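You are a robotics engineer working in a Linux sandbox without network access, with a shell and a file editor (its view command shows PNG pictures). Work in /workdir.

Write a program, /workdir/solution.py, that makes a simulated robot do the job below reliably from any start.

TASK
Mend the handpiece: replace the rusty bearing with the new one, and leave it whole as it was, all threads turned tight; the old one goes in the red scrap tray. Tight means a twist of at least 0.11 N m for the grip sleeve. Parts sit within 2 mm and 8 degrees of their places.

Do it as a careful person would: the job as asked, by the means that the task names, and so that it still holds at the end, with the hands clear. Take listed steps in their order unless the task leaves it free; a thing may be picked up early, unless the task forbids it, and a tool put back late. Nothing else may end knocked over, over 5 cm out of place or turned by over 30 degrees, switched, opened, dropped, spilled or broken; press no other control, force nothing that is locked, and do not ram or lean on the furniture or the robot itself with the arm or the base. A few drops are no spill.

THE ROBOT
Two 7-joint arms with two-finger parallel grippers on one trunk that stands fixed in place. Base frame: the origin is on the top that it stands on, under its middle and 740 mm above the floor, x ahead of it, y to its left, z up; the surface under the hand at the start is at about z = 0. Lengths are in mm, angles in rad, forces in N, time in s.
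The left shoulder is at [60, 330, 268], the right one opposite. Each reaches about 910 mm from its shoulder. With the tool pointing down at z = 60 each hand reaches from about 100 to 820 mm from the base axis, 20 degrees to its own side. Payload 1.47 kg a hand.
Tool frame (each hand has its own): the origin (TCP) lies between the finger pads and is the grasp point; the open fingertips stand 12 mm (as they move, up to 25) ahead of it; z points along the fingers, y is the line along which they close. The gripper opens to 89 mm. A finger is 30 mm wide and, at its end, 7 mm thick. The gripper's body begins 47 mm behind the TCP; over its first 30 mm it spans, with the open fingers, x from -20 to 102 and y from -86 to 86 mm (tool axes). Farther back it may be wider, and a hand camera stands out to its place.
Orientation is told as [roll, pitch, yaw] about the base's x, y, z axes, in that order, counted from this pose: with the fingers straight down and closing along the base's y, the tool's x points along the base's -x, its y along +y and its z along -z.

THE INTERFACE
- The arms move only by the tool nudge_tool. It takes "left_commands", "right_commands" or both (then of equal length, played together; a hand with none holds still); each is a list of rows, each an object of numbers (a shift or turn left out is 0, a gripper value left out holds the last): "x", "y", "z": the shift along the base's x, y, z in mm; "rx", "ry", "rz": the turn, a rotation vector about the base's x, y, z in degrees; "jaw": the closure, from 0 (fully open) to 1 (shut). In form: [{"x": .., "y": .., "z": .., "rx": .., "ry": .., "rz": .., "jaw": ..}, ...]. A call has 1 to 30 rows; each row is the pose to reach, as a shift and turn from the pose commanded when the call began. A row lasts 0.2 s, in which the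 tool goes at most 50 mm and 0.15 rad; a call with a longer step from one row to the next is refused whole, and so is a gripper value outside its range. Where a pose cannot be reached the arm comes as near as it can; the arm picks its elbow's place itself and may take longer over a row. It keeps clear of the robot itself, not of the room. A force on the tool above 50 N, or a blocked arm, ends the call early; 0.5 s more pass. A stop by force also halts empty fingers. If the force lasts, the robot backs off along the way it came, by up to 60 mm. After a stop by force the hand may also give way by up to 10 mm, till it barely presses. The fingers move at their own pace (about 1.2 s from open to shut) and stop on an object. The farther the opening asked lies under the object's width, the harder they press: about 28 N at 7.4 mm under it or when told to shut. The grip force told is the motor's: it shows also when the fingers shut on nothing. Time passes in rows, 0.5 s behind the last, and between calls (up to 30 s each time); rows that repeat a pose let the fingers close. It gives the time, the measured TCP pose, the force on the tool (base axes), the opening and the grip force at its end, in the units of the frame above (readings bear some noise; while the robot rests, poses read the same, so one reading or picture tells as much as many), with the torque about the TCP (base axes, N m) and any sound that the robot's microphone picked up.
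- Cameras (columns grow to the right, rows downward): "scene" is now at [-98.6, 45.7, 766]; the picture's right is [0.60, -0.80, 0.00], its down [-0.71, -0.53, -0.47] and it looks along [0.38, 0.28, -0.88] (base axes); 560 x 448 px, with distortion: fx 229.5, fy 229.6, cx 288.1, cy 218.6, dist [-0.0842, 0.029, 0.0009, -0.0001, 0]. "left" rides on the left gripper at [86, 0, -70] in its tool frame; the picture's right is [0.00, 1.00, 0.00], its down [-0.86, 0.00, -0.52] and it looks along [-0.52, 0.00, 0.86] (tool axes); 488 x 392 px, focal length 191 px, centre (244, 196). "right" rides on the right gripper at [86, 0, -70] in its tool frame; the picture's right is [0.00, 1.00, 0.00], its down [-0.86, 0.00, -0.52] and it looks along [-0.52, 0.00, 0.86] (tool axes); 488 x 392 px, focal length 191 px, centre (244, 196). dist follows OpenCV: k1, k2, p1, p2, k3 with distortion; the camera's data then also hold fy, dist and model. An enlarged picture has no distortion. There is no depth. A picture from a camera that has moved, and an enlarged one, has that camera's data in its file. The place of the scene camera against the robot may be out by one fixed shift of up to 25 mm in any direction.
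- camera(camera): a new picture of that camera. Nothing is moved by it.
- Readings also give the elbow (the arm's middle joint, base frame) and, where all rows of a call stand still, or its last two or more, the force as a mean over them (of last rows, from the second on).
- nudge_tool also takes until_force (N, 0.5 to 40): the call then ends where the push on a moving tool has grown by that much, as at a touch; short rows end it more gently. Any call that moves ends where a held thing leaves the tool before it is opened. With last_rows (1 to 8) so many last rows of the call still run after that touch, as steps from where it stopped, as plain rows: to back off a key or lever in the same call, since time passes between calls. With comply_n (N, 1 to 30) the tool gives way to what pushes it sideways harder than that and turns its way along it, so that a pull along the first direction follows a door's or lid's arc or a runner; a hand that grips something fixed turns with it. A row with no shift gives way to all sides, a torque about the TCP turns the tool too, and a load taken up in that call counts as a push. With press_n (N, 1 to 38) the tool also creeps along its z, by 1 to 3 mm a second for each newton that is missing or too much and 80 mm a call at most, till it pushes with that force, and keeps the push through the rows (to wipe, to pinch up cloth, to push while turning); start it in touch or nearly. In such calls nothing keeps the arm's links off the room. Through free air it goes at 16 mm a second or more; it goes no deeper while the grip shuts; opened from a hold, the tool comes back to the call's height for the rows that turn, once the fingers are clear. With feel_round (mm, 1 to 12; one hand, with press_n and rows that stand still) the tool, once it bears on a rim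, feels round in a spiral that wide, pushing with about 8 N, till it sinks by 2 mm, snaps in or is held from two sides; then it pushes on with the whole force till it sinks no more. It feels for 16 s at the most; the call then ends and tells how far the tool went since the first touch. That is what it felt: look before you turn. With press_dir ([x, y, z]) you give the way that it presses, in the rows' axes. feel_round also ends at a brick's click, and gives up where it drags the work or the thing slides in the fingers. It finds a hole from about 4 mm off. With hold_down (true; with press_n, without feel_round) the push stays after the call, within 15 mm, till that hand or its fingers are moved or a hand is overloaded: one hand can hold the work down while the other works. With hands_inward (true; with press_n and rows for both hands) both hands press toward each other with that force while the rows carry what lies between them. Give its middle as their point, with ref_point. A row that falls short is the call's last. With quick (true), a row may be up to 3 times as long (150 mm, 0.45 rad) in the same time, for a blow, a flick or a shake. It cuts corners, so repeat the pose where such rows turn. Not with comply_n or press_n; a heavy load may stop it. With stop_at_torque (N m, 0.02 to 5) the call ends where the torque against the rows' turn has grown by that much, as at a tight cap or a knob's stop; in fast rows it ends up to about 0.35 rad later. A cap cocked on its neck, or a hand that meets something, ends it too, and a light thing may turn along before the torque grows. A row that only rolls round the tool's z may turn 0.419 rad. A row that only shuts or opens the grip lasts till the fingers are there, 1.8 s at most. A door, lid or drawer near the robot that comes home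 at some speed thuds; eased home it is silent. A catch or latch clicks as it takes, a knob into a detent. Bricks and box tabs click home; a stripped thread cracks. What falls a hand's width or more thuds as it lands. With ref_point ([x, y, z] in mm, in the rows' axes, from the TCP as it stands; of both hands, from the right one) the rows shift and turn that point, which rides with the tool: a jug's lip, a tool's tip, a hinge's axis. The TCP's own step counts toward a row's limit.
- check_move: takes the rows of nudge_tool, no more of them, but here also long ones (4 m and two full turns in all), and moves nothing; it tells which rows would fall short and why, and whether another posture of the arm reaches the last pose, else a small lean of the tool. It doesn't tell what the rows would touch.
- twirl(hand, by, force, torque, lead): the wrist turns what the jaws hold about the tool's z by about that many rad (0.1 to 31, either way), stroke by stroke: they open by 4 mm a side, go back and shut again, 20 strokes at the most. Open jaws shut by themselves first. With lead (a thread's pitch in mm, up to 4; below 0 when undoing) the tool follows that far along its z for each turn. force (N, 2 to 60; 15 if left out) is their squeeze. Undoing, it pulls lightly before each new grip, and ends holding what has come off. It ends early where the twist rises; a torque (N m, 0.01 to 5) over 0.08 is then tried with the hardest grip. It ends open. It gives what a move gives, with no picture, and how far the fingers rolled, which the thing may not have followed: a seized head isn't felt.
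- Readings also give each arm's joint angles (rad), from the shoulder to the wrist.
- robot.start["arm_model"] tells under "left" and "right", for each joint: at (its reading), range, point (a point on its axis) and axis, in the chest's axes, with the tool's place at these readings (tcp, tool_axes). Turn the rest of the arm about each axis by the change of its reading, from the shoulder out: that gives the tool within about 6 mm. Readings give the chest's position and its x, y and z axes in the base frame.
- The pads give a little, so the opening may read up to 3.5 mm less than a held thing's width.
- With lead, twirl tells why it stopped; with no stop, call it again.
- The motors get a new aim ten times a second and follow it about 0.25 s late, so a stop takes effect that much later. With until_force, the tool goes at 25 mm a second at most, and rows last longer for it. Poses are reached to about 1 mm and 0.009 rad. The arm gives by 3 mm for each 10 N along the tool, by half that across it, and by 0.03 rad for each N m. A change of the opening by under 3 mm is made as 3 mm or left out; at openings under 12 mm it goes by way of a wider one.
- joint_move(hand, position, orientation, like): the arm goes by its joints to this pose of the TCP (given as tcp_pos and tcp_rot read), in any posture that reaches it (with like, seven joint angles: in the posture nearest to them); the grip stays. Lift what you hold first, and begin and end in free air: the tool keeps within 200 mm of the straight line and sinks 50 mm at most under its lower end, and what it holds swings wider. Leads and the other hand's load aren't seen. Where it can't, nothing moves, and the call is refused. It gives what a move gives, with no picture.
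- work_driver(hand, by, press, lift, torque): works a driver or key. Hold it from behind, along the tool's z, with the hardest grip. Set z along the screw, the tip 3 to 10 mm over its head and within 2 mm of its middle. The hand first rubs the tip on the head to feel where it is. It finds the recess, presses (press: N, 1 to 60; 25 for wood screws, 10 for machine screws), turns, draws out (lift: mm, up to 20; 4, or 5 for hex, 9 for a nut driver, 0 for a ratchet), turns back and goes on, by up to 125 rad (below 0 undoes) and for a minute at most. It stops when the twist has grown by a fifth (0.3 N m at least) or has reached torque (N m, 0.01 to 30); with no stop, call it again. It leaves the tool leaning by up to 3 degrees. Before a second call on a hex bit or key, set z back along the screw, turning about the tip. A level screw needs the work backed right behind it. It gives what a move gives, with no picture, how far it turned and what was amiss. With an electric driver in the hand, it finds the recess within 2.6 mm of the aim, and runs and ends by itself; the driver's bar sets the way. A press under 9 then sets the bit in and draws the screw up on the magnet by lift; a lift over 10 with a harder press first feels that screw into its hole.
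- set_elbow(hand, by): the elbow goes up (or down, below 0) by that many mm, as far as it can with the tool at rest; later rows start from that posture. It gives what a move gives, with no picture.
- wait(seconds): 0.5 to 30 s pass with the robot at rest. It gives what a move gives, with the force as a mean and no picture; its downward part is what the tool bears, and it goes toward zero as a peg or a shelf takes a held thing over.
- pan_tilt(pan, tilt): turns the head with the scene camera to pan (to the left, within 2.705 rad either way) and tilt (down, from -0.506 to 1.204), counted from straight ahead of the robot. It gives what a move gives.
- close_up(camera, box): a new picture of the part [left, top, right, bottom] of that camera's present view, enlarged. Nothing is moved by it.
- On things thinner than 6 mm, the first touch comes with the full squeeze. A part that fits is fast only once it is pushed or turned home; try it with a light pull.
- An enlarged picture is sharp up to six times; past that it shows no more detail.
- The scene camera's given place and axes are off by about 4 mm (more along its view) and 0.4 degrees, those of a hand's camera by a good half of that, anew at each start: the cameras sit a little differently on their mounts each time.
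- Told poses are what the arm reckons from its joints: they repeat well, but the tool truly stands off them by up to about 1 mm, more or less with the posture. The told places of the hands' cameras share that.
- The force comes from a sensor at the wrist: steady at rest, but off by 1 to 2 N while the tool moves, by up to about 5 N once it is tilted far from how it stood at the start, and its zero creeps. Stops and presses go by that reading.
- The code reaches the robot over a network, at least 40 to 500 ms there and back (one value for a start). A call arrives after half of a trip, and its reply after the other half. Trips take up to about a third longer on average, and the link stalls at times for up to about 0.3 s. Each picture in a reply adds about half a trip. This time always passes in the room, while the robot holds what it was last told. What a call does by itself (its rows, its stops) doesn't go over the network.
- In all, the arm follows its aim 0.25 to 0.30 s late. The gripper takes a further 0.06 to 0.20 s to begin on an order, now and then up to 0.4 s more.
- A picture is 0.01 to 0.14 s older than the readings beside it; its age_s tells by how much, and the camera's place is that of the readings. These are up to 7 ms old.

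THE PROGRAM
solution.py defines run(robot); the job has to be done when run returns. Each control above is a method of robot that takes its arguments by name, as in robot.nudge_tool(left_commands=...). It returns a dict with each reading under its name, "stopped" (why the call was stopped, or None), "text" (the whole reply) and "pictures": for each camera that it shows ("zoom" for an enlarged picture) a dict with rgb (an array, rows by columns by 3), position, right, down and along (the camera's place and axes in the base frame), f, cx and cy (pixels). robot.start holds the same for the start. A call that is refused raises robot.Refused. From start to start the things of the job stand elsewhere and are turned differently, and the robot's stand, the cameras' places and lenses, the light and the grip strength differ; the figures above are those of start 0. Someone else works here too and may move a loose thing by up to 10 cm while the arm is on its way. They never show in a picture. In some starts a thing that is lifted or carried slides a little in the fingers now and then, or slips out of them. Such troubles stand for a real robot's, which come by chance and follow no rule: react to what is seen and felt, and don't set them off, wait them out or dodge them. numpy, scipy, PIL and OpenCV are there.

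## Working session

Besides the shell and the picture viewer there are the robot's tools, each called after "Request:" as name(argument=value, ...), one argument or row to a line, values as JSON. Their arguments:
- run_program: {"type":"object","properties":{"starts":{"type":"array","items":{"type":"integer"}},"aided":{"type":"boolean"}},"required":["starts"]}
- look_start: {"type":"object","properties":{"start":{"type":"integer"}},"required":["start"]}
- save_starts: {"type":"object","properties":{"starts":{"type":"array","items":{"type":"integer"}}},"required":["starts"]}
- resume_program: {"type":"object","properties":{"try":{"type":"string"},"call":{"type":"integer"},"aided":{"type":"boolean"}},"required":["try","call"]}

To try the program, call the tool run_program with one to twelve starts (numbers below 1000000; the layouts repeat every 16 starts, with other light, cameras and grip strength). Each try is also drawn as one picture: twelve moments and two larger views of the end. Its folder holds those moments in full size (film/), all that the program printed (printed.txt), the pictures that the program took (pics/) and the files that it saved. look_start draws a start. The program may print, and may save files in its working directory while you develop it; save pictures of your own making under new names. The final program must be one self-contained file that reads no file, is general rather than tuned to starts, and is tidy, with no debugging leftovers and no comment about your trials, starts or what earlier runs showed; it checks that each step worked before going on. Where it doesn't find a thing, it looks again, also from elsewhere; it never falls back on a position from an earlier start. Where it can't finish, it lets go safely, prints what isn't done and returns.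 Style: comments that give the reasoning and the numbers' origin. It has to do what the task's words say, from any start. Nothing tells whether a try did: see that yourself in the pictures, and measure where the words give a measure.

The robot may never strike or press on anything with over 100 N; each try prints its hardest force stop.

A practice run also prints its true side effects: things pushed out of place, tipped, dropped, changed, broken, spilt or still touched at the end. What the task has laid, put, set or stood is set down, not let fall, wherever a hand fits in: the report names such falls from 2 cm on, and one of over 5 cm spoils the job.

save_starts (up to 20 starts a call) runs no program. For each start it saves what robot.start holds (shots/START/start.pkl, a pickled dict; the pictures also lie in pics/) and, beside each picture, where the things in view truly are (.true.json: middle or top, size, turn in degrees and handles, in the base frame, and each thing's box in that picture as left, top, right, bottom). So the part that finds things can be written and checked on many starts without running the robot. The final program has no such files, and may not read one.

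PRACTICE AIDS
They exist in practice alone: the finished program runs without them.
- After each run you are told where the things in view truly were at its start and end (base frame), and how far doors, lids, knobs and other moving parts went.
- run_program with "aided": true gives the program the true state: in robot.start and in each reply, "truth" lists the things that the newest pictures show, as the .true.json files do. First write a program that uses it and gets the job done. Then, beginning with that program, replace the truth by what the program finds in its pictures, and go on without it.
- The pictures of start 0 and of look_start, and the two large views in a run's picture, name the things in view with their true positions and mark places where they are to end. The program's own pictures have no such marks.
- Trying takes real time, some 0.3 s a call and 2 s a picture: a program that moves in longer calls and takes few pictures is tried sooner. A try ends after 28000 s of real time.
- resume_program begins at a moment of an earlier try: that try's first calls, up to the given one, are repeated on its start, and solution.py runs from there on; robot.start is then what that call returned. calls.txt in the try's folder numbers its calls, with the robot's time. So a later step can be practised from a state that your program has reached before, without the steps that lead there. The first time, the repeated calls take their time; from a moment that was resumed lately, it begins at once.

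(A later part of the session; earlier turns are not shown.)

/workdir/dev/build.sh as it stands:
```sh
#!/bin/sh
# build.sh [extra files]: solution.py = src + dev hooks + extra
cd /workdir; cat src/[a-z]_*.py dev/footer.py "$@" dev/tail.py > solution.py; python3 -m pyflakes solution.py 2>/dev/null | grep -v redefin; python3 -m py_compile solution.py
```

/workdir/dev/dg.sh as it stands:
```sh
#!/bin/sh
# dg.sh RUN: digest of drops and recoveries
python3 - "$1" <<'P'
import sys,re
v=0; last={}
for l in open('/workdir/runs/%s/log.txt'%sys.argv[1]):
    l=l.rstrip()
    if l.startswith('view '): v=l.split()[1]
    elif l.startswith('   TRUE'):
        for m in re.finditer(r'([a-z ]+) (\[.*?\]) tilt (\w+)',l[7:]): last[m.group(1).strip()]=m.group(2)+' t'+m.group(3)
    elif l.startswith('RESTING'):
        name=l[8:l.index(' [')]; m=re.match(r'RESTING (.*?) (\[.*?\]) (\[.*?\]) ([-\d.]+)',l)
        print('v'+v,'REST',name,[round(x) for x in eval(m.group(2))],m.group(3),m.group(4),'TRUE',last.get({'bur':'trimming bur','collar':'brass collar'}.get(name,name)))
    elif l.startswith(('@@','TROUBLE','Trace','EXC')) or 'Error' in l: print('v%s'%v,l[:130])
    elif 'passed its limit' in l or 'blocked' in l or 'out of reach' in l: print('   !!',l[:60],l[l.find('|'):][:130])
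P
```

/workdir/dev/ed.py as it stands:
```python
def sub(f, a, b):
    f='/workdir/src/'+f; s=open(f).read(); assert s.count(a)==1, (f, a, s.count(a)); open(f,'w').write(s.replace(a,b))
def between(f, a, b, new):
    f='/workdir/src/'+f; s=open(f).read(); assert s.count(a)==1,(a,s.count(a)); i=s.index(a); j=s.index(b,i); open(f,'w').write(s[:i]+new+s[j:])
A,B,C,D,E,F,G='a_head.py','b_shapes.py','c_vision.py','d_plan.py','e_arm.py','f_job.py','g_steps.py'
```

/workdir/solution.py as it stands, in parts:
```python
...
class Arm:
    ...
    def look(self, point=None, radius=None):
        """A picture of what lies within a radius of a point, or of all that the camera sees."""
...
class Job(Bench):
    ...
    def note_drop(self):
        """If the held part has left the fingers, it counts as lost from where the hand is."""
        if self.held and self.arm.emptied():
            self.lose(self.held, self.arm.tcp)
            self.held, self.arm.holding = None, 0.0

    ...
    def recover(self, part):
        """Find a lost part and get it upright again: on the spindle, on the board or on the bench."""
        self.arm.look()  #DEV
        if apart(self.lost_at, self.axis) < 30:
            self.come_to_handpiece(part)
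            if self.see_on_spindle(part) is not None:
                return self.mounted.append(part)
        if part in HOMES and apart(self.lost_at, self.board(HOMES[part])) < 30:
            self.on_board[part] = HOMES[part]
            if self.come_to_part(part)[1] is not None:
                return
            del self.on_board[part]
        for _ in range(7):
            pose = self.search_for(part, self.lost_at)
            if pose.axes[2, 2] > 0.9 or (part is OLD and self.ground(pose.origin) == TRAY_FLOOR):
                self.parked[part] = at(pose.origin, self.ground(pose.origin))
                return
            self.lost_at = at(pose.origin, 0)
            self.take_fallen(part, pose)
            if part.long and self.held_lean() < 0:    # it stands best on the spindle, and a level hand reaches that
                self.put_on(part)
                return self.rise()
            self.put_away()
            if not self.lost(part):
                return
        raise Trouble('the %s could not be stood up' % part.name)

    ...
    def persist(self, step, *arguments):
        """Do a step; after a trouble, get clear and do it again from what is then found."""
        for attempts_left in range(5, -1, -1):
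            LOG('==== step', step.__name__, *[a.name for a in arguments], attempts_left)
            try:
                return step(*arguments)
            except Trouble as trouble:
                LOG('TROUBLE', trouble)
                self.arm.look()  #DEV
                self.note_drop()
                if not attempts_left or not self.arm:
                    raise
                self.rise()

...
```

```bash
cd /workdir; cat src/a_head.py src/b_shapes.py src/c_vision.py src/d_plan.py src/z_run.py
```

```text
"""Replace the rusty bearing of a dental handpiece and put the handpiece together again.

Lengths are in mm, forces in N, angles in rad. Heights count from the bench top.
"""
import itertools
import math

import cv2
import numpy as np
from scipy.optimize import least_squares
from scipy.spatial.transform import Rotation

UP = np.array([0.0, 0.0, 1.0])
FINGERTIP = 25.0    # the fingertips stand this far ahead of the TCP at openings up to 26 mm


class Trouble(Exception):
    """A step could not be done."""


def turn(vector):
    """The rotation matrix of a rotation vector."""
    return Rotation.from_rotvec(vector).as_matrix()


def turn_vector(matrix):
    return Rotation.from_matrix(matrix).as_rotvec()


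def wrap(angle):
    return (angle + math.pi) % (2 * math.pi) - math.pi


def unit(vectors):
    return vectors / np.linalg.norm(vectors, axis=-1, keepdims=True)


def at(place, height):
    return np.array([place[0], place[1], height], float)


def toward(bearing):
    return np.array([math.cos(bearing), math.sin(bearing), 0.0])


def apart(a, b):
    """The distance between two places, seen from above."""
    return math.hypot(a[0] - b[0], a[1] - b[1])


# ------------------------------------------------------------------------------------------------
# Shapes. Each gives the edges that an eye would see, as points and tangents in its own frame.
# The sizes are the parts' own, as measured in enlarged pictures.
# ------------------------------------------------------------------------------------------------

class Turned:
    """A part of revolution that stands on its origin."""

    def __init__(self, outline, bore, circles):
        self.z, self.r = np.array(outline, float).T      # (height, outer radius) from the foot up
        self.bore = bore                                 # radius of the hole through it
        self.circles = circles                           # (height, radius) of its sharp edges
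        self.height, self.radius = self.z[-1], self.r.max()

    def above(self, height):
        """The part without what lies under a height."""
        outline = [(height, np.interp(height, self.z, self.r))] + [p for p in zip(self.z, self.r) if p[0] > height]
        return Turned(outline, self.bore, [circle for circle in self.circles if circle[0] >= height])

    def edges(self, eye):
        points, tangents = [], []
        for z, r in self.circles:
            a = np.linspace(0, 2 * math.pi, int(12 + 8 * r), endpoint=False)
            points.append(np.c_[r * np.cos(a), r * np.sin(a), np.full_like(a, z)])
            tangents.append(np.c_[-np.sin(a), np.cos(a), 0 * a])
        # The outline against the background: where the line of sight grazes the surface.
        z = np.arange(self.z[0] + 0.4, self.height - 0.3, max(0.7, self.height / 45))
        r = np.interp(z, self.z, self.r)
        slope = (np.interp(z + 0.2, self.z, self.r) - np.interp(z - 0.2, self.z, self.r)) / 0.4
        cosine = (r + slope * (eye[2] - z)) / max(math.hypot(eye[0], eye[1]), 1e-3)
        z, r, slope, cosine = (v[np.abs(cosine) < 0.95] for v in (z, r, slope, cosine))
        for side in (-1, 1):
            a = math.atan2(eye[1], eye[0]) + side * np.arccos(cosine)
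            points.append(np.c_[r * np.cos(a), r * np.sin(a), z])
            tangents.append(unit(np.c_[slope * np.cos(a), slope * np.sin(a), np.ones_like(a)]))
        return np.vstack(points), np.vstack(tangents)

    def contains(self, points):
        r = np.hypot(points[..., 0], points[..., 1])
        outer = np.interp(points[..., 2], self.z, self.r, left=0, right=0)
        return (r < outer - 0.12) & (r > self.bore)


class Slab:
    """A block with cut corners that stands on its origin; only its upper rim shows well."""

    def __init__(self, length, width, height, corner):
        self.half, self.height, self.corner = np.array([length, width]) / 2, height, corner

    def edges(self, eye):
        (u, v), c = self.half, self.corner
        ring = np.array([(u, v - c), (u - c, v), (c - u, v), (-u, v - c),
                         (-u, c - v), (c - u, -v), (u - c, -v), (u, c - v)])
        points, tangents = [], []
        for a, b in zip(ring, np.roll(ring, -1, axis=0)):
            count = max(1, round(24 * np.linalg.norm(b - a) / (u + v)))
            for share in (np.arange(count) + 0.5) / count:
                points.append(at(a + share * (b - a), self.height))
                tangents.append(at(unit(b - a), 0))
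        return np.array(points), np.array(tangents)

    def contains(self, points):
        flat = np.abs(points[..., :2])
        return ((flat < self.half - 0.2).all(-1) & (flat.sum(-1) < self.half.sum() - self.corner - 0.2)
                & (points[..., 2] > 0) & (points[..., 2] < self.height - 0.2))


MOTOR = Turned([(50, 13), (86, 13), (86.01, 8.25), (92, 8.25), (92.01, 6.2), (97, 6.2), (97.01, 4.65),
                (124, 4.65)], 0, [(86, 13), (124, 4.65)])
SPINDLE = Turned([(124, 3), (160.5, 3), (161, 2.5)], 0, [(160.5, 3), (161, 2.5), (161, 1.9)])
RUSTY_RING = Turned([(0, 6.1), (0.4, 6.5), (4.6, 6.5), (5, 6.1)], 3.0, [(0.4, 6.5), (5, 6.15), (5, 3.3)])
SEALED_RING = Turned([(0, 6.1), (0.4, 6.5), (4.6, 6.5), (5, 6.1)], 3.0,
                     [(0.4, 6.5), (5, 6.15), (5, 5.55), (5, 4.2)])
BRASS_RING = Turned([(0, 5.6), (0.4, 6), (7.6, 6), (8, 5.6)], 3.1, [(0.4, 6), (7.6, 6), (8, 5.55), (8, 3.7)])
TUBE = Turned([(0, 12.3), (20, 12), (28, 11.5), (40, 10.75), (52, 9.5), (64, 7.0)], 3.2,
              [(0, 12.3), (64, 7.0), (64, 3.4)])
NOSE = Turned([(0, 6.4), (7.6, 6.4), (10, 5.0)], 3.1, [(0, 3.2), (0.2, 6.4), (10, 5.0), (10, 3.2)])
CUTTER = Turned([(0, 1.175), (39, 1.175), (41, 2.5), (44, 3.2), (47, 3.0), (50, 2.0), (52, 0.5)], 0,
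                [(30, 1.175), (32, 1.175)])
PLATE = Slab(83.4, 75.4, 8, 4)
BLOCK = Slab(19.4, 19.4, 26, 3)
FUNNEL = Turned([(25.9, 0), (26, 0)], 0, [(26, 3.5)])
PEG = Turned([(8, 4.5), (18, 4.5), (18.01, 2.5), (23, 2.5)], 0, [(18, 4.5), (23, 2.5)])
TRAY = Slab(90, 70, 20, 3)


# ------------------------------------------------------------------------------------------------
# Seeing: pictures, and shapes fitted to their edges.
# ------------------------------------------------------------------------------------------------

MOUNT_DOUBT = np.array([2.0] * 3 + [0.003] * 3)    # a hand camera sits about 2 mm and 0.25 degrees off


class View:
    """An enlarged picture of a hand camera, with the tool's pose and the camera's mounting error."""

    def __init__(self, picture, arm):
        self.rgb = np.asarray(picture['rgb'], np.float32)
        self.focal, self.centre = picture['f'], np.array([picture['cx'], picture['cy']]) - 0.5
        # The camera's pose is reckoned from the tool's, as it is the tool that must meet what is seen.
        self.tcp, self.tool, self.opening = arm.tcp, arm.tool, arm.opening
        self.lens, self.lens_axes = arm.lens, arm.lens_axes
        self.remount(arm.mount)
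        # The square root evens out the grain between dark and bright places.
        self.tone = cv2.GaussianBlur(np.sqrt(self.rgb + 4), (0, 0), 1.0)
        gx, gy = (cv2.Sobel(self.tone, cv2.CV_32F, *order) / 8 for order in ((1, 0), (0, 1)))
        power = (gx * gx + gy * gy).sum(-1)
        self.grain = math.sqrt(max(np.median(power), 1e-4))
        # Edge directions as doubled angles, so that dark-to-light and light-to-dark count alike,
        # and scaled by the contrast around, so that faint edges count nearly as much as bold ones.
        self.grainlines = (np.dstack([(gx * gx - gy * gy).sum(-1), 2 * (gx * gy).sum(-1)])
                           / (cv2.GaussianBlur(power, (0, 0), 2.5) + (2.5 * self.grain) ** 2)[..., None])

    def remount(self, mount):
        """Correct the told camera pose by a shift and a turn in the tool's axes."""
        self.eye = self.tcp + self.tool @ (self.lens + mount[:3])
        self.axes = self.tool @ turn(mount[3:]) @ self.lens_axes

    def project(self, points):
        local = (points - self.eye) @ self.axes
        return self.centre + self.focal * local[..., :2] / np.maximum(local[..., 2:], 1)

    def inside(self, pixels, margin=0):
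        size = np.array(self.rgb.shape[1::-1])
        return ((pixels >= margin) & (pixels <= size - 1 - margin)).all(-1)

    def in_fingers(self, points):
        """Whether points lie in the fingers (30 wide, 9 thick at the tip, thicker behind) or their pads."""
        x, y, z = np.moveaxis((points - self.tcp) @ self.tool, -1, 0)
        side = np.abs(y) - self.opening / 2
        return (np.abs(x) < 15) & (z < FINGERTIP) & (side > -0.4) & (side < 9 + 0.5 * (FINGERTIP - z))

    def behind_fingers(self, points):
        """Whether far points lie in the part of the picture that the fingers take up."""
        x, y, z = np.moveaxis((points - self.eye) @ self.tool, -1, 0)
        scale = (FINGERTIP - self.lens[2]) / np.maximum(z, 1)    # to where the rays pass the fingertips
        ahead = self.lens[0] + scale * x - 18
        return (ahead < 0) & (np.abs(scale * y) < self.opening / 2 + 16 - ahead)

    def outline(self, points, tangents):
        """The pixels of edge points and the normals of the edges there."""
        pixels = self.project(points)
        along = unit(self.project(points + 0.05 * tangents) - pixels + 1e-9)
        return pixels, np.c_[-along[:, 1], along[:, 0]]

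    def snap(self, pixels, normals, reach):
        """How far along its normal the nearest clear edge lies from each pixel, and how clear it is."""
        steps = np.arange(-reach - 1.5, reach + 1.6, 0.5)
        along = np.c_[normals[:, 1], -normals[:, 0]]
        line = pixels[:, None] + steps[:, None] * normals[:, None]
        tone = sum(sample(self.tone, line + k * along[:, None]) for k in (-2, 0, 2)) / 3
        slope = np.linalg.norm(tone[:, 2:] - tone[:, :-2], axis=-1)
        middle = slope[:, 1:-1]
        peaks = middle * ((middle >= slope[:, :-2]) & (middle > slope[:, 2:]))
        best = np.argmax(peaks * np.exp(-(steps[2:-2] / reach) ** 2), axis=1)
        rows = np.arange(len(pixels))
        before, top, after = (slope[rows, best + k] for k in (0, 1, 2))
        fine = np.clip((after - before) / np.maximum(2 * (2 * top - before - after), 1e-6), -0.5, 0.5)
        peak = peaks[rows, best]
        return steps[best + 2] + 0.5 * fine, peak ** 2 / (peak ** 2 + (2 * self.grain) ** 2)


def sample(image, pixels):
    pixels = pixels.astype(np.float32)
    return cv2.remap(image, pixels[..., 0], pixels[..., 1], cv2.INTER_LINEAR, borderMode=cv2.BORDER_REPLICATE)


def doubled(normals):
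    return np.c_[normals[:, 0] ** 2 - normals[:, 1] ** 2, 2 * normals[:, 0] * normals[:, 1]]


class Pose:
    """Where a thing stands and how it is turned; `match` tells how well it fitted a picture."""

    def __init__(self, origin, axes=None, match=0.0):
        self.origin = np.array(origin, float)
        self.axes = np.eye(3) if axes is None else axes
        self.match = match

    def __call__(self, points):
        return self.origin + np.asarray(points, float) @ self.axes.T

    def moved(self, step):
        """Shifted along and turned about its own axes."""
        return Pose(self(step[:3]), self.axes @ turn(step[3:]))

    def edges(self, pieces, view):
        """The edges of the pieces that show in the view, in the pieces' own frame."""
        eye = (view.eye - self.origin) @ self.axes
        found = [(shape.edges(eye - offset), offset) for shape, offset in pieces]
        points = np.vstack([p + offset for (p, _), offset in found])
        tangents = np.vstack([t for (_, t), _ in found])
        rays = points + np.geomspace(0.3, 300, 110)[:, None, None] * unit(eye - points)
        hidden = [shape.contains(rays - offset) for shape, offset in pieces] + [view.in_fingers(self(rays))]
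        shown = ~np.any(hidden, axis=(0, 1)) & view.inside(view.project(self(points)), 4)
        return points[shown], tangents[shown]

    def outline(self, edges, view):
        return view.outline(self(edges[0]), edges[1] @ self.axes.T)


def agreement(view, pieces, pose):
    """The share of the pieces' outline that runs along edges of the picture: 0 by chance, 1 at best."""
    pixels, normals = pose.outline(pose.edges(pieces, view), view)
    if len(pixels) < 20:
        return 0.0
    lines = sample(view.grainlines, pixels[None])[0]
    return float(np.clip((lines * doubled(normals)).sum(-1), -1, 1).mean())


def search(view, pieces, pose, span, keep=4):
    """The likeliest poses within +-span (shifts, turns) of a pose, by trying a lattice of them."""
    edges = pose.edges(pieces, view)
    if len(edges[0]) < 20:
        return []
    edges = tuple(e[::1 + len(e) // 250] for e in edges)
    pixels = view.project(pose(edges[0]))
    # The lattice is as fine in pixels along each free direction, with about 8000 points at most.
    travel = np.array([np.linalg.norm(view.project(pose.moved(step)(edges[0])) - pixels, axis=1).mean()
                       for step in np.diag(span)])
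    pitch = 2.0
    while np.prod(2 * np.ceil(travel / pitch - 1e-6) + 1) > 8000:
        pitch *= 1.15
    ticks = [np.linspace(-s, s, 2 * int(np.ceil(t / pitch - 1e-6)) + 1) for s, t in zip(span, travel)]
    shifts = np.array(list(itertools.product(*ticks[:3])))
    lines = cv2.GaussianBlur(view.grainlines, (0, 0), 0.5 * pitch)
    steps, scores = [], []
    for rotation in itertools.product(*ticks[3:]):
        turned = pose.moved(np.r_[0, 0, 0, rotation])
        normals = turned.outline(edges, view)[1]
        tried = view.project(turned(edges[0]) + (shifts @ pose.axes.T)[:, None])
        scores.append((sample(lines, tried) * doubled(normals)).sum((1, 2)))
        steps.append(np.c_[shifts, np.tile(rotation, (len(shifts), 1))])
    steps, scores = np.vstack(steps), np.concatenate(scores)
    cells = steps * travel / np.maximum(span, 1e-9) / pitch
    found = []
    while len(found) < keep and np.isfinite(scores).any():
        best = np.argmax(scores)
        found.append((pose.moved(steps[best]), pitch))
        scores[np.abs(cells - cells[best]).max(1) < 2.5] = -np.inf
    return found


def refine(views, pieces, pose, sigma, reach, mount=None):
    """Draw a pose onto the edges near its outline; sigma is its doubt (0 holds a direction fixed).

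    Given a guess at the camera's mounting error, that is solved for too and returned with the pose.
    """
    sigma = np.r_[sigma, MOUNT_DOUBT * (mount is not None)]
    free = sigma > 0
    state = np.zeros(12)

    def apply(values):
        state[free] = values * sigma[free]
        if mount is not None:
            for view in views:
                view.remount(state[6:])
        return pose.moved(state[:6])

    def misfit(values):
        now = apply(values)
        gaps = [((view.project(now(points)) - goals) * normals).sum(1) * weights
                for view, points, goals, normals, weights in pairs]
        return np.r_[np.concatenate(gaps), values]

    values = np.r_[np.zeros(6), np.zeros(6) if mount is None else mount / MOUNT_DOUBT][free]
    for window in (reach, max(reach / 2, 2.5), 2.5, 2.0, 2.0):
        now, pairs = apply(values), []
        for view in views:
            edges = now.edges(pieces, view)
            if len(edges[0]) >= 20:
                pixels, normals = now.outline(edges, view)
                gap, clear = view.snap(pixels, normals, window)
                # Far edges are likely other things' edges. Neighbouring points err alike, so each
                # counts as good to only about 3 px.
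                weights = clear / np.hypot(1, 2 * gap / window) / 3
                pairs.append((view, edges[0], pixels + gap[:, None] * normals, normals, weights))
        if pairs:
            values = least_squares(misfit, values, method='lm', max_nfev=40).x
    result = apply(values)
    result.match = float(np.mean([agreement(view, pieces, result) for view in views]))
    return result, state[6:]


def fit(view, pieces, pose, span):
    """The pose within +-span (shifts, turns) at which the pieces fit the view best."""
    span = np.array(span, float)
    fits = [refine([view], pieces, start, span, 1.5 * pitch)[0] for start, pitch in search(view, pieces, pose, span)]
    return max(fits, key=lambda found: found.match, default=Pose(pose.origin, pose.axes))


class Plan:
    """A view laid out flat as a plan of the bench, 2 mm a cell, in colours relative to the bench's grey."""

    CELL = 2.0
    # Hue (the angle in the plane of log R/G and log B/G), least strength of colour, length, width.
    LOOKS = {'holder': (math.radians(180), 0.10, 60, 60),
             'board': (math.radians(-52), 0.25, 84, 76),
             'tray': (math.radians(0), 0.45, 90, 70)}

    def __init__(self, view, centre, half, height=8):
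        ticks = np.arange(-half, half + 1, self.CELL)
        self.places = np.dstack(np.meshgrid(centre[0] + ticks, centre[1] + ticks, indexing='ij'))
        self.eye, self.height = view.eye, height
        ground = np.dstack([self.places, np.full(self.places.shape[:2], height)])
        pixels = view.project(ground)
        self.seen, self.hidden = view.inside(pixels), view.behind_fingers(ground)
        logs = np.log(cv2.GaussianBlur(sample(view.rgb, pixels), (0, 0), 1.0) + 4)
        fine = logs - cv2.GaussianBlur(logs, (0, 0), 1.5)
        self.detail = np.sqrt(cv2.GaussianBlur((fine ** 2).mean(-1), (0, 0), 1.5))
        self.light = logs.mean(-1)
        # The bench is the brightest large thing in view, so the brighter cells give its grey.
        bright = self.seen & (self.light >= np.percentile(self.light[self.seen], 55))
        colour = logs[..., [0, 2]] - logs[..., 1:2]
        colour -= np.median(colour[bright], axis=0)
        self.light -= np.median(self.light[bright])
        self.hue, self.strength = np.arctan2(colour[..., 1], colour[..., 0]), np.linalg.norm(colour, axis=-1)
        self.tint = np.linalg.norm(cv2.GaussianBlur(colour, (0, 0), 2.5), axis=-1)

    def find(self, name, count=1):
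        """The best places for a rectangle of the thing's colour and size with other colours around it."""
        hue, strength, length, width = self.LOOKS[name]
        like = (np.exp(-(wrap(self.hue - hue) / 0.35) ** 2) * np.minimum(self.strength / strength, 1) ** 2
                * self.seen * (self.light > -2.2)).astype(np.float32)
        x, y = np.meshgrid(*[np.arange(-36, 37) * self.CELL] * 2, indexing='ij')
        yaws, scores = np.radians(np.arange(0, 180, 7.5)), []
        for c, s in zip(np.cos(yaws), np.sin(yaws)):
            outside = np.maximum(np.abs(c * x + s * y) - length / 2, np.abs(c * y - s * x) - width / 2)
            body, rim = outside < 0, (outside > 2) & (outside < 14)
            scores.append(cv2.filter2D(like, -1, body / body.sum() - rim / rim.sum(), borderType=cv2.BORDER_CONSTANT))
        score, yaw, found = np.max(scores, axis=0), yaws[np.argmax(scores, axis=0)], []
        for _ in range(count):
            cell = np.unravel_index(score.argmax(), score.shape)
            found.append(Pose(at(self.places[cell], 0), turn(yaw[cell] * UP), float(score[cell])))
            score[self.gap_to(self.places[cell]) < length] = -1
        return found

    def gap_to(self, place):
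        return np.linalg.norm(self.places - place[:2], axis=-1)

    def value_at(self, cells, points):
        index = np.round((points[:, :2] - self.places[0, 0]) / self.CELL).astype(int)
        return cells[tuple(np.clip(index, 0, len(cells) - 1).T)]

    def clearance(self, free):
        """How far each cell lies from the nearest one that is not free."""
        return cv2.distanceTransform(np.pad(free, 1).astype(np.uint8), cv2.DIST_L2, 5)[1:-1, 1:-1] * self.CELL

    def bench(self, place):
        """The clearance on the bare bench around a place. The floor and the leaflet are as grey as the
        bench, so the faintest edge counts, and only what hangs together with the place."""
        faintest = 0.004 + 1.5 * np.percentile(self.detail[self.seen], 20)
        clear = self.clearance(self.seen & (self.tint < 0.06) & (self.light > -1.4) & (self.detail < faintest))
        patches = cv2.connectedComponents((clear > 25).astype(np.uint8))[1]
        return clear * np.isin(patches, patches[(self.gap_to(place) < 140) & (patches > 0)])

    def things(self):
        """The cells that show a thing: colour or sharp edges. The hand's own shadow has neither."""
        return self.seen & ~self.hidden & ((self.tint > 0.15) | (self.detail > 0.025))

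    def specks(self, count, known):
        """The places of small things other than known upright cylinders, those that stand alone first."""
        fresh = self.things()
        for x, y, radius, height in known:
            for z in np.arange(0, min(height, 0.7 * self.eye[2]) + 5, 10):
                scale = (self.eye[2] - self.height) / (self.eye[2] - z)
                fresh &= self.gap_to(self.eye[:2] + scale * ((x, y) - self.eye[:2])) > scale * radius + 4
        detail = np.minimum(self.detail, 0.04) * fresh
        score, found = (cv2.GaussianBlur(detail, (0, 0), 2) - cv2.GaussianBlur(detail, (0, 0), 8)) * fresh, []
        while len(found) < count and score.max() > 0.004:
            found.append(at(self.places[np.unravel_index(score.argmax(), score.shape)], 0))
            score[self.gap_to(found[-1]) < 18] = 0
        return found


def run(robot):
    Job(robot).work()
```

```bash
cd /workdir; tail -32 runs/041_start7/log.txt | cut -c1-260; for s in runs/041_*; do echo == $s; dev/dg.sh $(basename $s) | cut -c1-200| head -6; done
```

```text
  l t43 c29 [264.8, 175.9, 239.9] b77 tilt [3.0, 4.0] F [0.2, 0.0, -0.2] q137 [0.2, 0.3, 1.7] w 70.1 
view 11
fits [[264.45, 175.7, 0.75], [262.08, 173.88, 0.72], [261.1, 171.59, 0.67], [262.85, 169.29, 0.73], [266.0, 168.82, 0.67], [267.85, 170.12, 0.74]]
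mount [264.89, 172.13, 1.81, -3.38, -0.8] [264.78, 172.0, -0.09] [0.59, 0.77] 0.73 [1.66, -2.99, -0.82] [2.42, 1.21, 0.88]
#### state 10 call 30 take off the bur
==== step remove bur 5
stance [420.26, 151.39, 70.0] -2.3 0.0 9.59
stance [264.88, 172.13, 120.0] 0.0 -0.0 30.0
  l t53 c31 [265.2, 172.3, 238.1] b-38 tilt [2.0, -4.0] F [0.1, -0.2, 0.1] q137 [0.7, -0.1, 0.0] w 70.1 
  l t54 c32 [265.3, 172.3, 238.1] b-38 tilt [1.0, -4.0] F [0.1, -0.3, 0.1] q137 [0.7, -0.1, 0.0] w 18.7 
  l t55 c33 [265.3, 172.1, 222.0] b-38 tilt [-0.0, -2.0] F [0.2, -0.1, 0.2] q137 [0.7, -0.1, 0.0] w 18.7 
view 12
axis [-0.07, -0.02, 0.0] 0.69
stance [264.81, 172.11, 120.0] 0.0 -0.0 30.0
view 13
height bur [-0.02, -0.03, 142.78] 0.6
  l t58 c36 [265.3, 172.0, 222.2] b-38 tilt [1.0, -4.0] F [0.0, -0.1, 0.1] q137 [0.7, -0.1, 0.0] w 18.7 
  l t59 c37 [264.7, 171.6, 222.3] b-38 tilt [-4.0, 3.0] F [0.1, -0.3, 0.1] q137 [0.7, -0.1, 0.0] w 18.7 
  l t60 c38 [264.5, 171.7, 222.2] b-38 tilt [-4.0, 3.0] F [0.0, -0.2, 0.3] q137 [0.7, -0.1, 0.0] w 18.7 
  l t61 c39 [264.5, 171.7, 222.2] b-38 tilt [-4.0, 3.0] F [-0.1, 0.0, 0.3] q137 [0.7, -0.1, 0.0] w 18.7 
  l t63 c40 [264.8, 172.4, 196.7] b-38 tilt [-2.0, -2.0] F [-0.2, -0.1, 0.1] q137 [0.7, -0.1, 0.0] w 18.7 
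  l t64 c41 [264.8, 172.4, 196.7] b-38 tilt [-2.0, -2.0] F [-0.2, 0.0, 0.3] q137 [0.7, -0.1, 0.0] w 4.8 
   TRUE trimming bur [265, 172, 171] tilt 0
  l t66 c42 [264.7, 172.5, 198.4] b-38 tilt [-2.0, -2.0] F [-0.1, 0.1, 0.2] q137 [0.7, -0.1, 0.0] w 4.8 
ease 0.0 196.7:0.2(0) 198.4:0.1(0)
   TRUE trimming bur [265, 172, 169] tilt 0
  l t68 c43 [265.1, 172.1, 219.2] b-38 tilt [-2.0, -2.0] F [0.0, 0.2, 0.5] q137 [0.7, -0.1, 0.0] w 0.0 
TROUBLE the part has left the fingers
  l t69 c44 [265.2, 172.0, 219.2] b-38 tilt [-2.0, -2.0] F [-0.3, 0.0, 0.5] q137 [0.7, -0.1, 0.0] w 0.0 
stance [420.26, 151.39, 70.0] -2.3 0.0 9.62
  l t70 c45 [264.5, 172.3, 237.1] b-38 tilt [1.0, -2.0] F [0.1, -0.1, 0.2] q137 [0.7, -0.1, 0.0] w 0.0 stopped in row 1 (left hand): the held thing left the tool; the commanded pose is now the measured one
  l t72 c46 [264.4, 172.1, 400.1] b-38 tilt [-0.0, -4.0] F [0.0, 0.1, 0.0] q137 [0.7, -0.0, 0.0] w 0.0 
== runs/041_start0
v0 @@ will drop ['dust cap', 'grip sleeve', 'collar', 'rusty bearing', 'new bearing']
v21 @@@@ dropping dust cap [373.71, 207.28, 130.2]
v21 TROUBLE the part has left the fingers
== runs/041_start11
v0 @@ will drop ['dust cap', 'grip sleeve', 'collar', 'new bearing']
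v25 @@@@ dropping grip sleeve [265.15, 171.95, 176.4]
v25 TROUBLE the part has left the fingers
== runs/041_start13
v0 @@ will drop ['dust cap', 'grip sleeve', 'rusty bearing', 'new bearing']
v20 @@@@ dropping dust cap [169.67, 104.08, 153.2]
v20 TROUBLE the part has left the fingers
== runs/041_start2
v0 @@ will drop ['dust cap', 'grip sleeve', 'collar', 'rusty bearing', 'new bearing']
v20 @@@@ dropping dust cap [203.2, 32.71, 176.0]
v20 TROUBLE the part has left the fingers
== runs/041_start4
v0 @@ will drop ['dust cap', 'collar', 'rusty bearing', 'new bearing']
v21 @@@@ dropping dust cap [215.04, 422.74, 175.4]
v21 TROUBLE the part has left the fingers
== runs/041_start6
v0 @@ will drop ['bur', 'dust cap', 'grip sleeve', 'collar', 'new bearing']
v16 @@@@ dropping bur [352.39, 239.05, 44.45]
v16 TROUBLE the part has left the fingers
== runs/041_start7
v0 @@ will drop ['dust cap', 'grip sleeve', 'collar', 'rusty bearing', 'new bearing']
v13 TROUBLE the part has left the fingers
== runs/041_start9
v0 @@ will drop ['bur', 'new bearing']
v17 @@@@ dropping bur [89.22, 181.77, 29.18]
v17 TROUBLE the part has left the fingers
```

```bash
cd /workdir; ./py - <<'X'
from ed import *
sub(G, """                self.arm.look()  #DEV
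                self.note_drop()
""", """                self.note_drop()
                self.arm.look()  #DEV
""")
X
dev/build.sh dev/drop.py; grep -n "_DROP = " solution.py
```

```text
1664:_DROP = dict(p=0.14, most=1, parts=None)
```

Request:
run_program(
  starts=[0,2,4,6,7,9,11,13],
  aided=true,
)

```text
start 0: the program ran to its end; ended at 2056 s after 1020 calls; force stops 0; side effects: hp cap on the floor; picture: runs/042_start0/film.png
truly, at the start (base frame, mm): new bearing middle [158.0, 237.0, 21.0], turned -82.0 degrees; trimming bur middle [265.0, 172.0, 169.0], turned -90.0 degrees; grip sleeve middle [265.0, 172.0, 118.0], turned -90.0 degrees; dust cap middle [265.0, 172.0, 156.0], turned -90.0 degrees; scrap top [225.0, 88.0, 4.0], turned -18.0 degrees; red scrap tray middle [225.0, 88.0, 10.0], turned -18.0 degrees; yellow lower cast middle [249.0, -57.0, 17.0], turned -90.0 degrees; handpiece leaflet middle [584.0, 172.0, 133.0], turned -90.0 degrees
truly, at the end (base frame, mm): new bearing middle [158.0, 238.0, 21.0], turned -81.0 degrees; trimming bur middle [198.0, 221.0, 36.0], turned -130.0 degrees; grip sleeve middle [265.0, 172.0, 118.0], turned -90.0 degrees; dust cap middle [375.0, 531.0, -734.0], turned 44.0 degrees; scrap top [225.0, 88.0, 4.0], turned -18.0 degrees; upper articulator frame middle [403.0, -100.0, 10.0], turned -90.0 degrees; handpiece leaflet middle [584.0, 172.0, 133.0], turned -90.0 degrees; articulator leaflet middle [629.0, -270.0, 133.0], turned -90.0 degrees; yellow lower cast middle [249.0, -57.0, 17.0], turned -90.0 degrees
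Stopped: the dust cap was not found. Not done: take off the dust cap; take off the grip sleeve; take off the collar; take off the rusty bearing; fit the new bearing; fit the collar; fit the grip sleeve; fit the dust cap; fit the bur.

start 2: the program ran to its end; ended at 289 s after 163 calls; force stops 0; side effects: none; picture: runs/042_start2/film.png
truly, at the start (base frame, mm): new bearing middle [291.0, 329.0, 21.0], turned -75.0 degrees; trimming bur middle [265.0, 172.0, 169.0], turned -90.0 degrees; grip sleeve middle [265.0, 172.0, 118.0], turned -90.0 degrees; dust cap middle [265.0, 172.0, 156.0], turned -90.0 degrees; scrap top [350.0, 180.0, 4.0], turned -91.0 degrees; handpiece leaflet middle [584.0, 172.0, 133.0], turned -90.0 degrees; upper articulator frame middle [403.0, -100.0, 10.0], turned -90.0 degrees; yellow lower cast middle [249.0, -57.0, 17.0], turned -90.0 degrees; red scrap tray middle [350.0, 180.0, 10.0], turned -91.0 degrees; parts board middle [312.0, 312.0, 13.0], turned -75.0 degrees
truly, at the end (base frame, mm): trimming bur middle [332.0, 317.0, 36.0], turned -57.0 degrees; grip sleeve middle [265.0, 172.0, 118.0], turned -90.0 degrees; dust cap middle [72.0, 36.0, 5.0], turned -73.0 degrees; scrap top [350.0, 180.0, 4.0], turned -91.0 degrees; black mounting plate middle [250.0, -152.0, 7.0], turned -90.0 degrees; yellow lower cast middle [249.0, -57.0, 17.0], turned -90.0 degrees; lower articulator frame middle [300.0, -270.0, 14.0], turned -90.0 degrees; orange mounting plate middle [255.0, -395.0, 15.0], turned -90.0 degrees; upper articulator frame middle [403.0, -100.0, 10.0], turned -90.0 degrees; cross bar middle [435.0, -270.0, 4.0], turned -90.0 degrees; pin table middle [366.0, -386.0, 15.0],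 turned -90.0 degrees; red post middle [414.0, -386.0, 50.0], turned -90.0 degrees; blue upper cast middle [254.0, -495.0, 21.0], turned -90.0 degrees
Stopped: the hand was stopped on its way to [ 235. -177.  238.]. Not done: take off the dust cap; take off the grip sleeve; take off the collar; take off the rusty bearing; fit the new bearing; fit the collar; fit the grip sleeve; fit the dust cap; fit the bur.

start 4: the program ran to its end; ended at 2648 s after 1108 calls; force stops 0; side effects: none; picture: runs/042_start4/film.png
truly, at the start (base frame, mm): grip sleeve middle [215.0, 422.0, 118.0], turned -90.0 degrees; dust cap middle [215.0, 422.0, 156.0], turned -90.0 degrees; scrap top [106.0, 592.0, 4.0], turned 3.0 degrees; lower articulator frame middle [250.0, -20.0, 14.0], turned -90.0 degrees; red post middle [364.0, -136.0, 50.0], turned -90.0 degrees; articulator leaflet middle [579.0, -20.0, 133.0], turned -90.0 degrees; upper articulator frame middle [353.0, 150.0, 10.0], turned -90.0 degrees; cross bar middle [385.0, -20.0, 4.0], turned -90.0 degrees
truly, at the end (base frame, mm): grip sleeve middle [215.0, 422.0, 118.0], turned -90.0 degrees; dust cap middle [301.0, 308.0, 7.0], turned -97.0 degrees; scrap top [106.0, 592.0, 4.0], turned 3.0 degrees; yellow lower cast middle [199.0, 193.0, 17.0], turned -90.0 degrees; black mounting plate middle [200.0, 98.0, 7.0], turned -90.0 degrees; upper articulator frame middle [353.0, 150.0, 10.0], turned -90.0 degrees; lower articulator frame middle [250.0, -20.0, 14.0], turned -90.0 degrees; flask clamp middle [245.0, -685.0, 103.0], turned -90.0 degrees
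Stopped: the dust cap was not found. Not done: take off the dust cap; take off the grip sleeve; take off the collar; take off the rusty bearing; fit the new bearing; fit the collar; fit the grip sleeve; fit the dust cap; fit the bur.

start 6: the program ran to its end; ended at 916 s after 481 calls; force stops 0; side effects: none; picture: runs/042_start6/film.png
truly, at the start (base frame, mm): new bearing middle [311.0, 246.0, 21.0], turned -69.0 degrees; trimming bur middle [265.0, 172.0, 169.0], turned -90.0 degrees; grip sleeve middle [265.0, 172.0, 118.0], turned -90.0 degrees; dust cap middle [265.0, 172.0, 156.0], turned -90.0 degrees; scrap top [214.0, 94.0, 4.0], turned 42.0 degrees; handpiece leaflet middle [609.0, 172.0, 133.0], turned -88.0 degrees; upper articulator frame middle [403.0, -100.0, 10.0], turned -90.0 degrees; yellow lower cast middle [249.0, -57.0, 17.0], turned -90.0 degrees; parts board middle [334.0, 232.0, 13.0], turned -69.0 degrees; articulator leaflet middle [629.0, -270.0, 133.0], turned -90.0 degrees
truly, at the end (base frame, mm): new bearing middle [467.0, 162.0, 3.0], turned -142.0 degrees; trimming bur middle [353.0, 239.0, 36.0], turned -88.0 degrees; grip sleeve middle [265.0, 172.0, 120.0], turned 20.0 degrees; dust cap middle [274.0, 109.0, 6.0], turned -110.0 degrees; scrap top [214.0, 93.0, 4.0], turned 42.0 degrees; handpiece leaflet middle [609.0, 172.0, 133.0], turned -88.0 degrees; parts board middle [334.0, 232.0, 13.0], turned -68.0 degrees
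Stopped: there is no room for the hand at [460. 160.  60.]. Not done: take off the dust cap; take off the grip sleeve; take off the collar; take off the rusty bearing; fit the new bearing; fit the collar; fit the grip sleeve; fit the dust cap; fit the bur.

start 7: the program ran to its end; ended at 2053 s after 1003 calls; force stops 0; side effects: none; picture: runs/042_start7/film.png
truly, at the start (base frame, mm): trimming bur middle [265.0, 172.0, 169.0], turned -90.0 degrees; grip sleeve middle [265.0, 172.0, 118.0], turned -90.0 degrees; dust cap middle [265.0, 172.0, 156.0], turned -90.0 degrees; scrap top [233.0, 79.0, 4.0], turned -176.0 degrees
truly, at the end (base frame, mm): new bearing middle [405.0, 190.0, 21.0], turned -128.0 degrees; trimming bur middle [420.0, 151.0, 36.0], turned 113.0 degrees; grip sleeve middle [265.0, 172.0, 118.0], turned -90.0 degrees; dust cap middle [387.0, 268.0, 7.0], turned 141.0 degrees; scrap top [233.0, 79.0, 4.0], turned -176.0 degrees; handpiece leaflet middle [597.0, 174.0, 133.0], turned -90.0 degrees; parts board middle [404.0, 163.0, 13.0], turned -128.0 degrees; red scrap tray middle [233.0, 79.0, 10.0], turned -176.0 degrees; upper articulator frame middle [403.0, -100.0, 10.0], turned -90.0 degrees
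Stopped: the dust cap was not found. Not done: take off the dust cap; take off the grip sleeve; take off the collar; take off the rusty bearing; fit the new bearing; fit the collar; fit the grip sleeve; fit the dust cap; fit the bur.

start 9: the program ran to its end; ended at 611 s after 336 calls; force stops 0; side effects: none; picture: runs/042_start9/film.png
truly, at the start (base frame, mm): trimming bur middle [165.0, 172.0, 169.0], turned -90.0 degrees; grip sleeve middle [165.0, 172.0, 118.0], turned -90.0 degrees; dust cap middle [165.0, 172.0, 156.0], turned -90.0 degrees; scrap top [223.0, 96.0, 4.0], turned -143.0 degrees; handpiece leaflet middle [507.0, 167.0, 133.0], turned -90.0 degrees; red scrap tray middle [223.0, 96.0, 10.0], turned -143.0 degrees; upper articulator frame middle [303.0, -100.0, 10.0], turned -90.0 degrees; yellow lower cast middle [149.0, -57.0, 17.0], turned -90.0 degrees
truly, at the end (base frame, mm): new bearing middle [5.0, 278.0, 3.0], turned 152.0 degrees; brass collar middle [334.0, 210.0, 4.0], turned -172.0 degrees; trimming bur middle [89.0, 182.0, 36.0], turned -66.0 degrees; grip sleeve middle [298.0, 298.0, 32.0], turned -95.0 degrees; dust cap middle [274.0, 210.0, 5.0], turned -177.0 degrees; rusty bearing middle [222.0, 97.0, 7.0], turned -92.0 degrees; scrap top [223.0, 96.0, 4.0], turned -143.0 degrees; parts board middle [70.0, 180.0, 13.0], turned -84.0 degrees; red scrap tray middle [223.0, 96.0, 10.0], turned -143.0 degrees; yellow lower cast middle [149.0, -57.0, 17.0], turned -90.0 degrees; plaster mould middle [155.0, -651.0, 14.0], turned -90.0 degrees; guide pin middle [314.0, -554.0, 61.0], turned -90.0 degrees; gold flask bottom middle [155.0, -773.0, 17.0], turned -90.0 degrees
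Stopped: the hand was stopped on its way to [  5. 278. 238.]. Not done: fit the new bearing; fit the collar; fit the grip sleeve; fit the dust cap; fit the bur.

start 11: the program ran to its end; ended at 950 s after 457 calls; force stops 0; side effects: none; picture: runs/042_start11/film.png
truly, at the start (base frame, mm): trimming bur middle [265.0, 172.0, 169.0], turned -90.0 degrees; grip sleeve middle [265.0, 172.0, 118.0], turned -90.0 degrees; dust cap middle [265.0, 172.0, 156.0], turned -90.0 degrees; scrap top [228.0, 82.0, 4.0], turned 140.0 degrees
truly, at the end (base frame, mm): brass collar middle [278.0, -23.0, 4.0], turned -84.0 degrees; trimming bur middle [364.0, 219.0, 36.0], turned -146.0 degrees; grip sleeve middle [408.0, 122.0, 32.0], turned 6.0 degrees; dust cap middle [300.0, 304.0, 5.0], turned -119.0 degrees; rusty bearing middle [228.0, 86.0, 7.0], turned -176.0 degrees; scrap top [228.0, 82.0, 4.0], turned 140.0 degrees; yellow lower cast middle [254.0, -62.0, 16.0], turned -89.0 degrees; red scrap tray middle [228.0, 82.0, 10.0], turned 140.0 degrees; black mounting plate middle [250.0, -152.0, 7.0], turned -90.0 degrees; upper articulator frame middle [403.0, -100.0, 10.0], turned -90.0 degrees
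Stopped: the hand met something on its way down to [278. -23.  48.]. Not done: fit the collar; fit the grip sleeve; fit the dust cap; fit the bur.

start 13: the program ran to its end; ended at 545 s after 344 calls; force stops 0; side effects: none; picture: runs/042_start13/film.png
truly, at the start (base frame, mm): trimming bur middle [265.0, 222.0, 169.0], turned -90.0 degrees; grip sleeve middle [265.0, 222.0, 118.0], turned -90.0 degrees; dust cap middle [265.0, 222.0, 156.0], turned -90.0 degrees; scrap top [351.0, 201.0, 4.0], turned -133.0 degrees; parts board middle [310.0, 336.0, 13.0], turned -105.0 degrees; yellow lower cast middle [249.0, -7.0, 17.0], turned -90.0 degrees
truly, at the end (base frame, mm): new bearing middle [300.0, 362.0, 21.0], turned -105.0 degrees; trimming bur middle [270.0, 291.0, 2.0], turned -145.0 degrees; grip sleeve middle [265.0, 222.0, 118.0], turned -90.0 degrees; dust cap middle [265.0, 222.0, 156.0], turned -90.0 degrees; scrap top [351.0, 201.0, 4.0], turned -133.0 degrees; parts board middle [310.0, 336.0, 13.0], turned -105.0 degrees; red scrap tray middle [351.0, 201.0, 10.0], turned -133.0 degrees; handpiece leaflet middle [584.0, 222.0, 133.0], turned -90.0 degrees
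Stopped: there is no room for the hand at [280. 276.  60.]. Not done: take off the bur; take off the dust cap; take off the grip sleeve; take off the collar; take off the rusty bearing; fit the new bearing; fit the collar; fit the grip sleeve; fit the dust cap; fit the bur.
```

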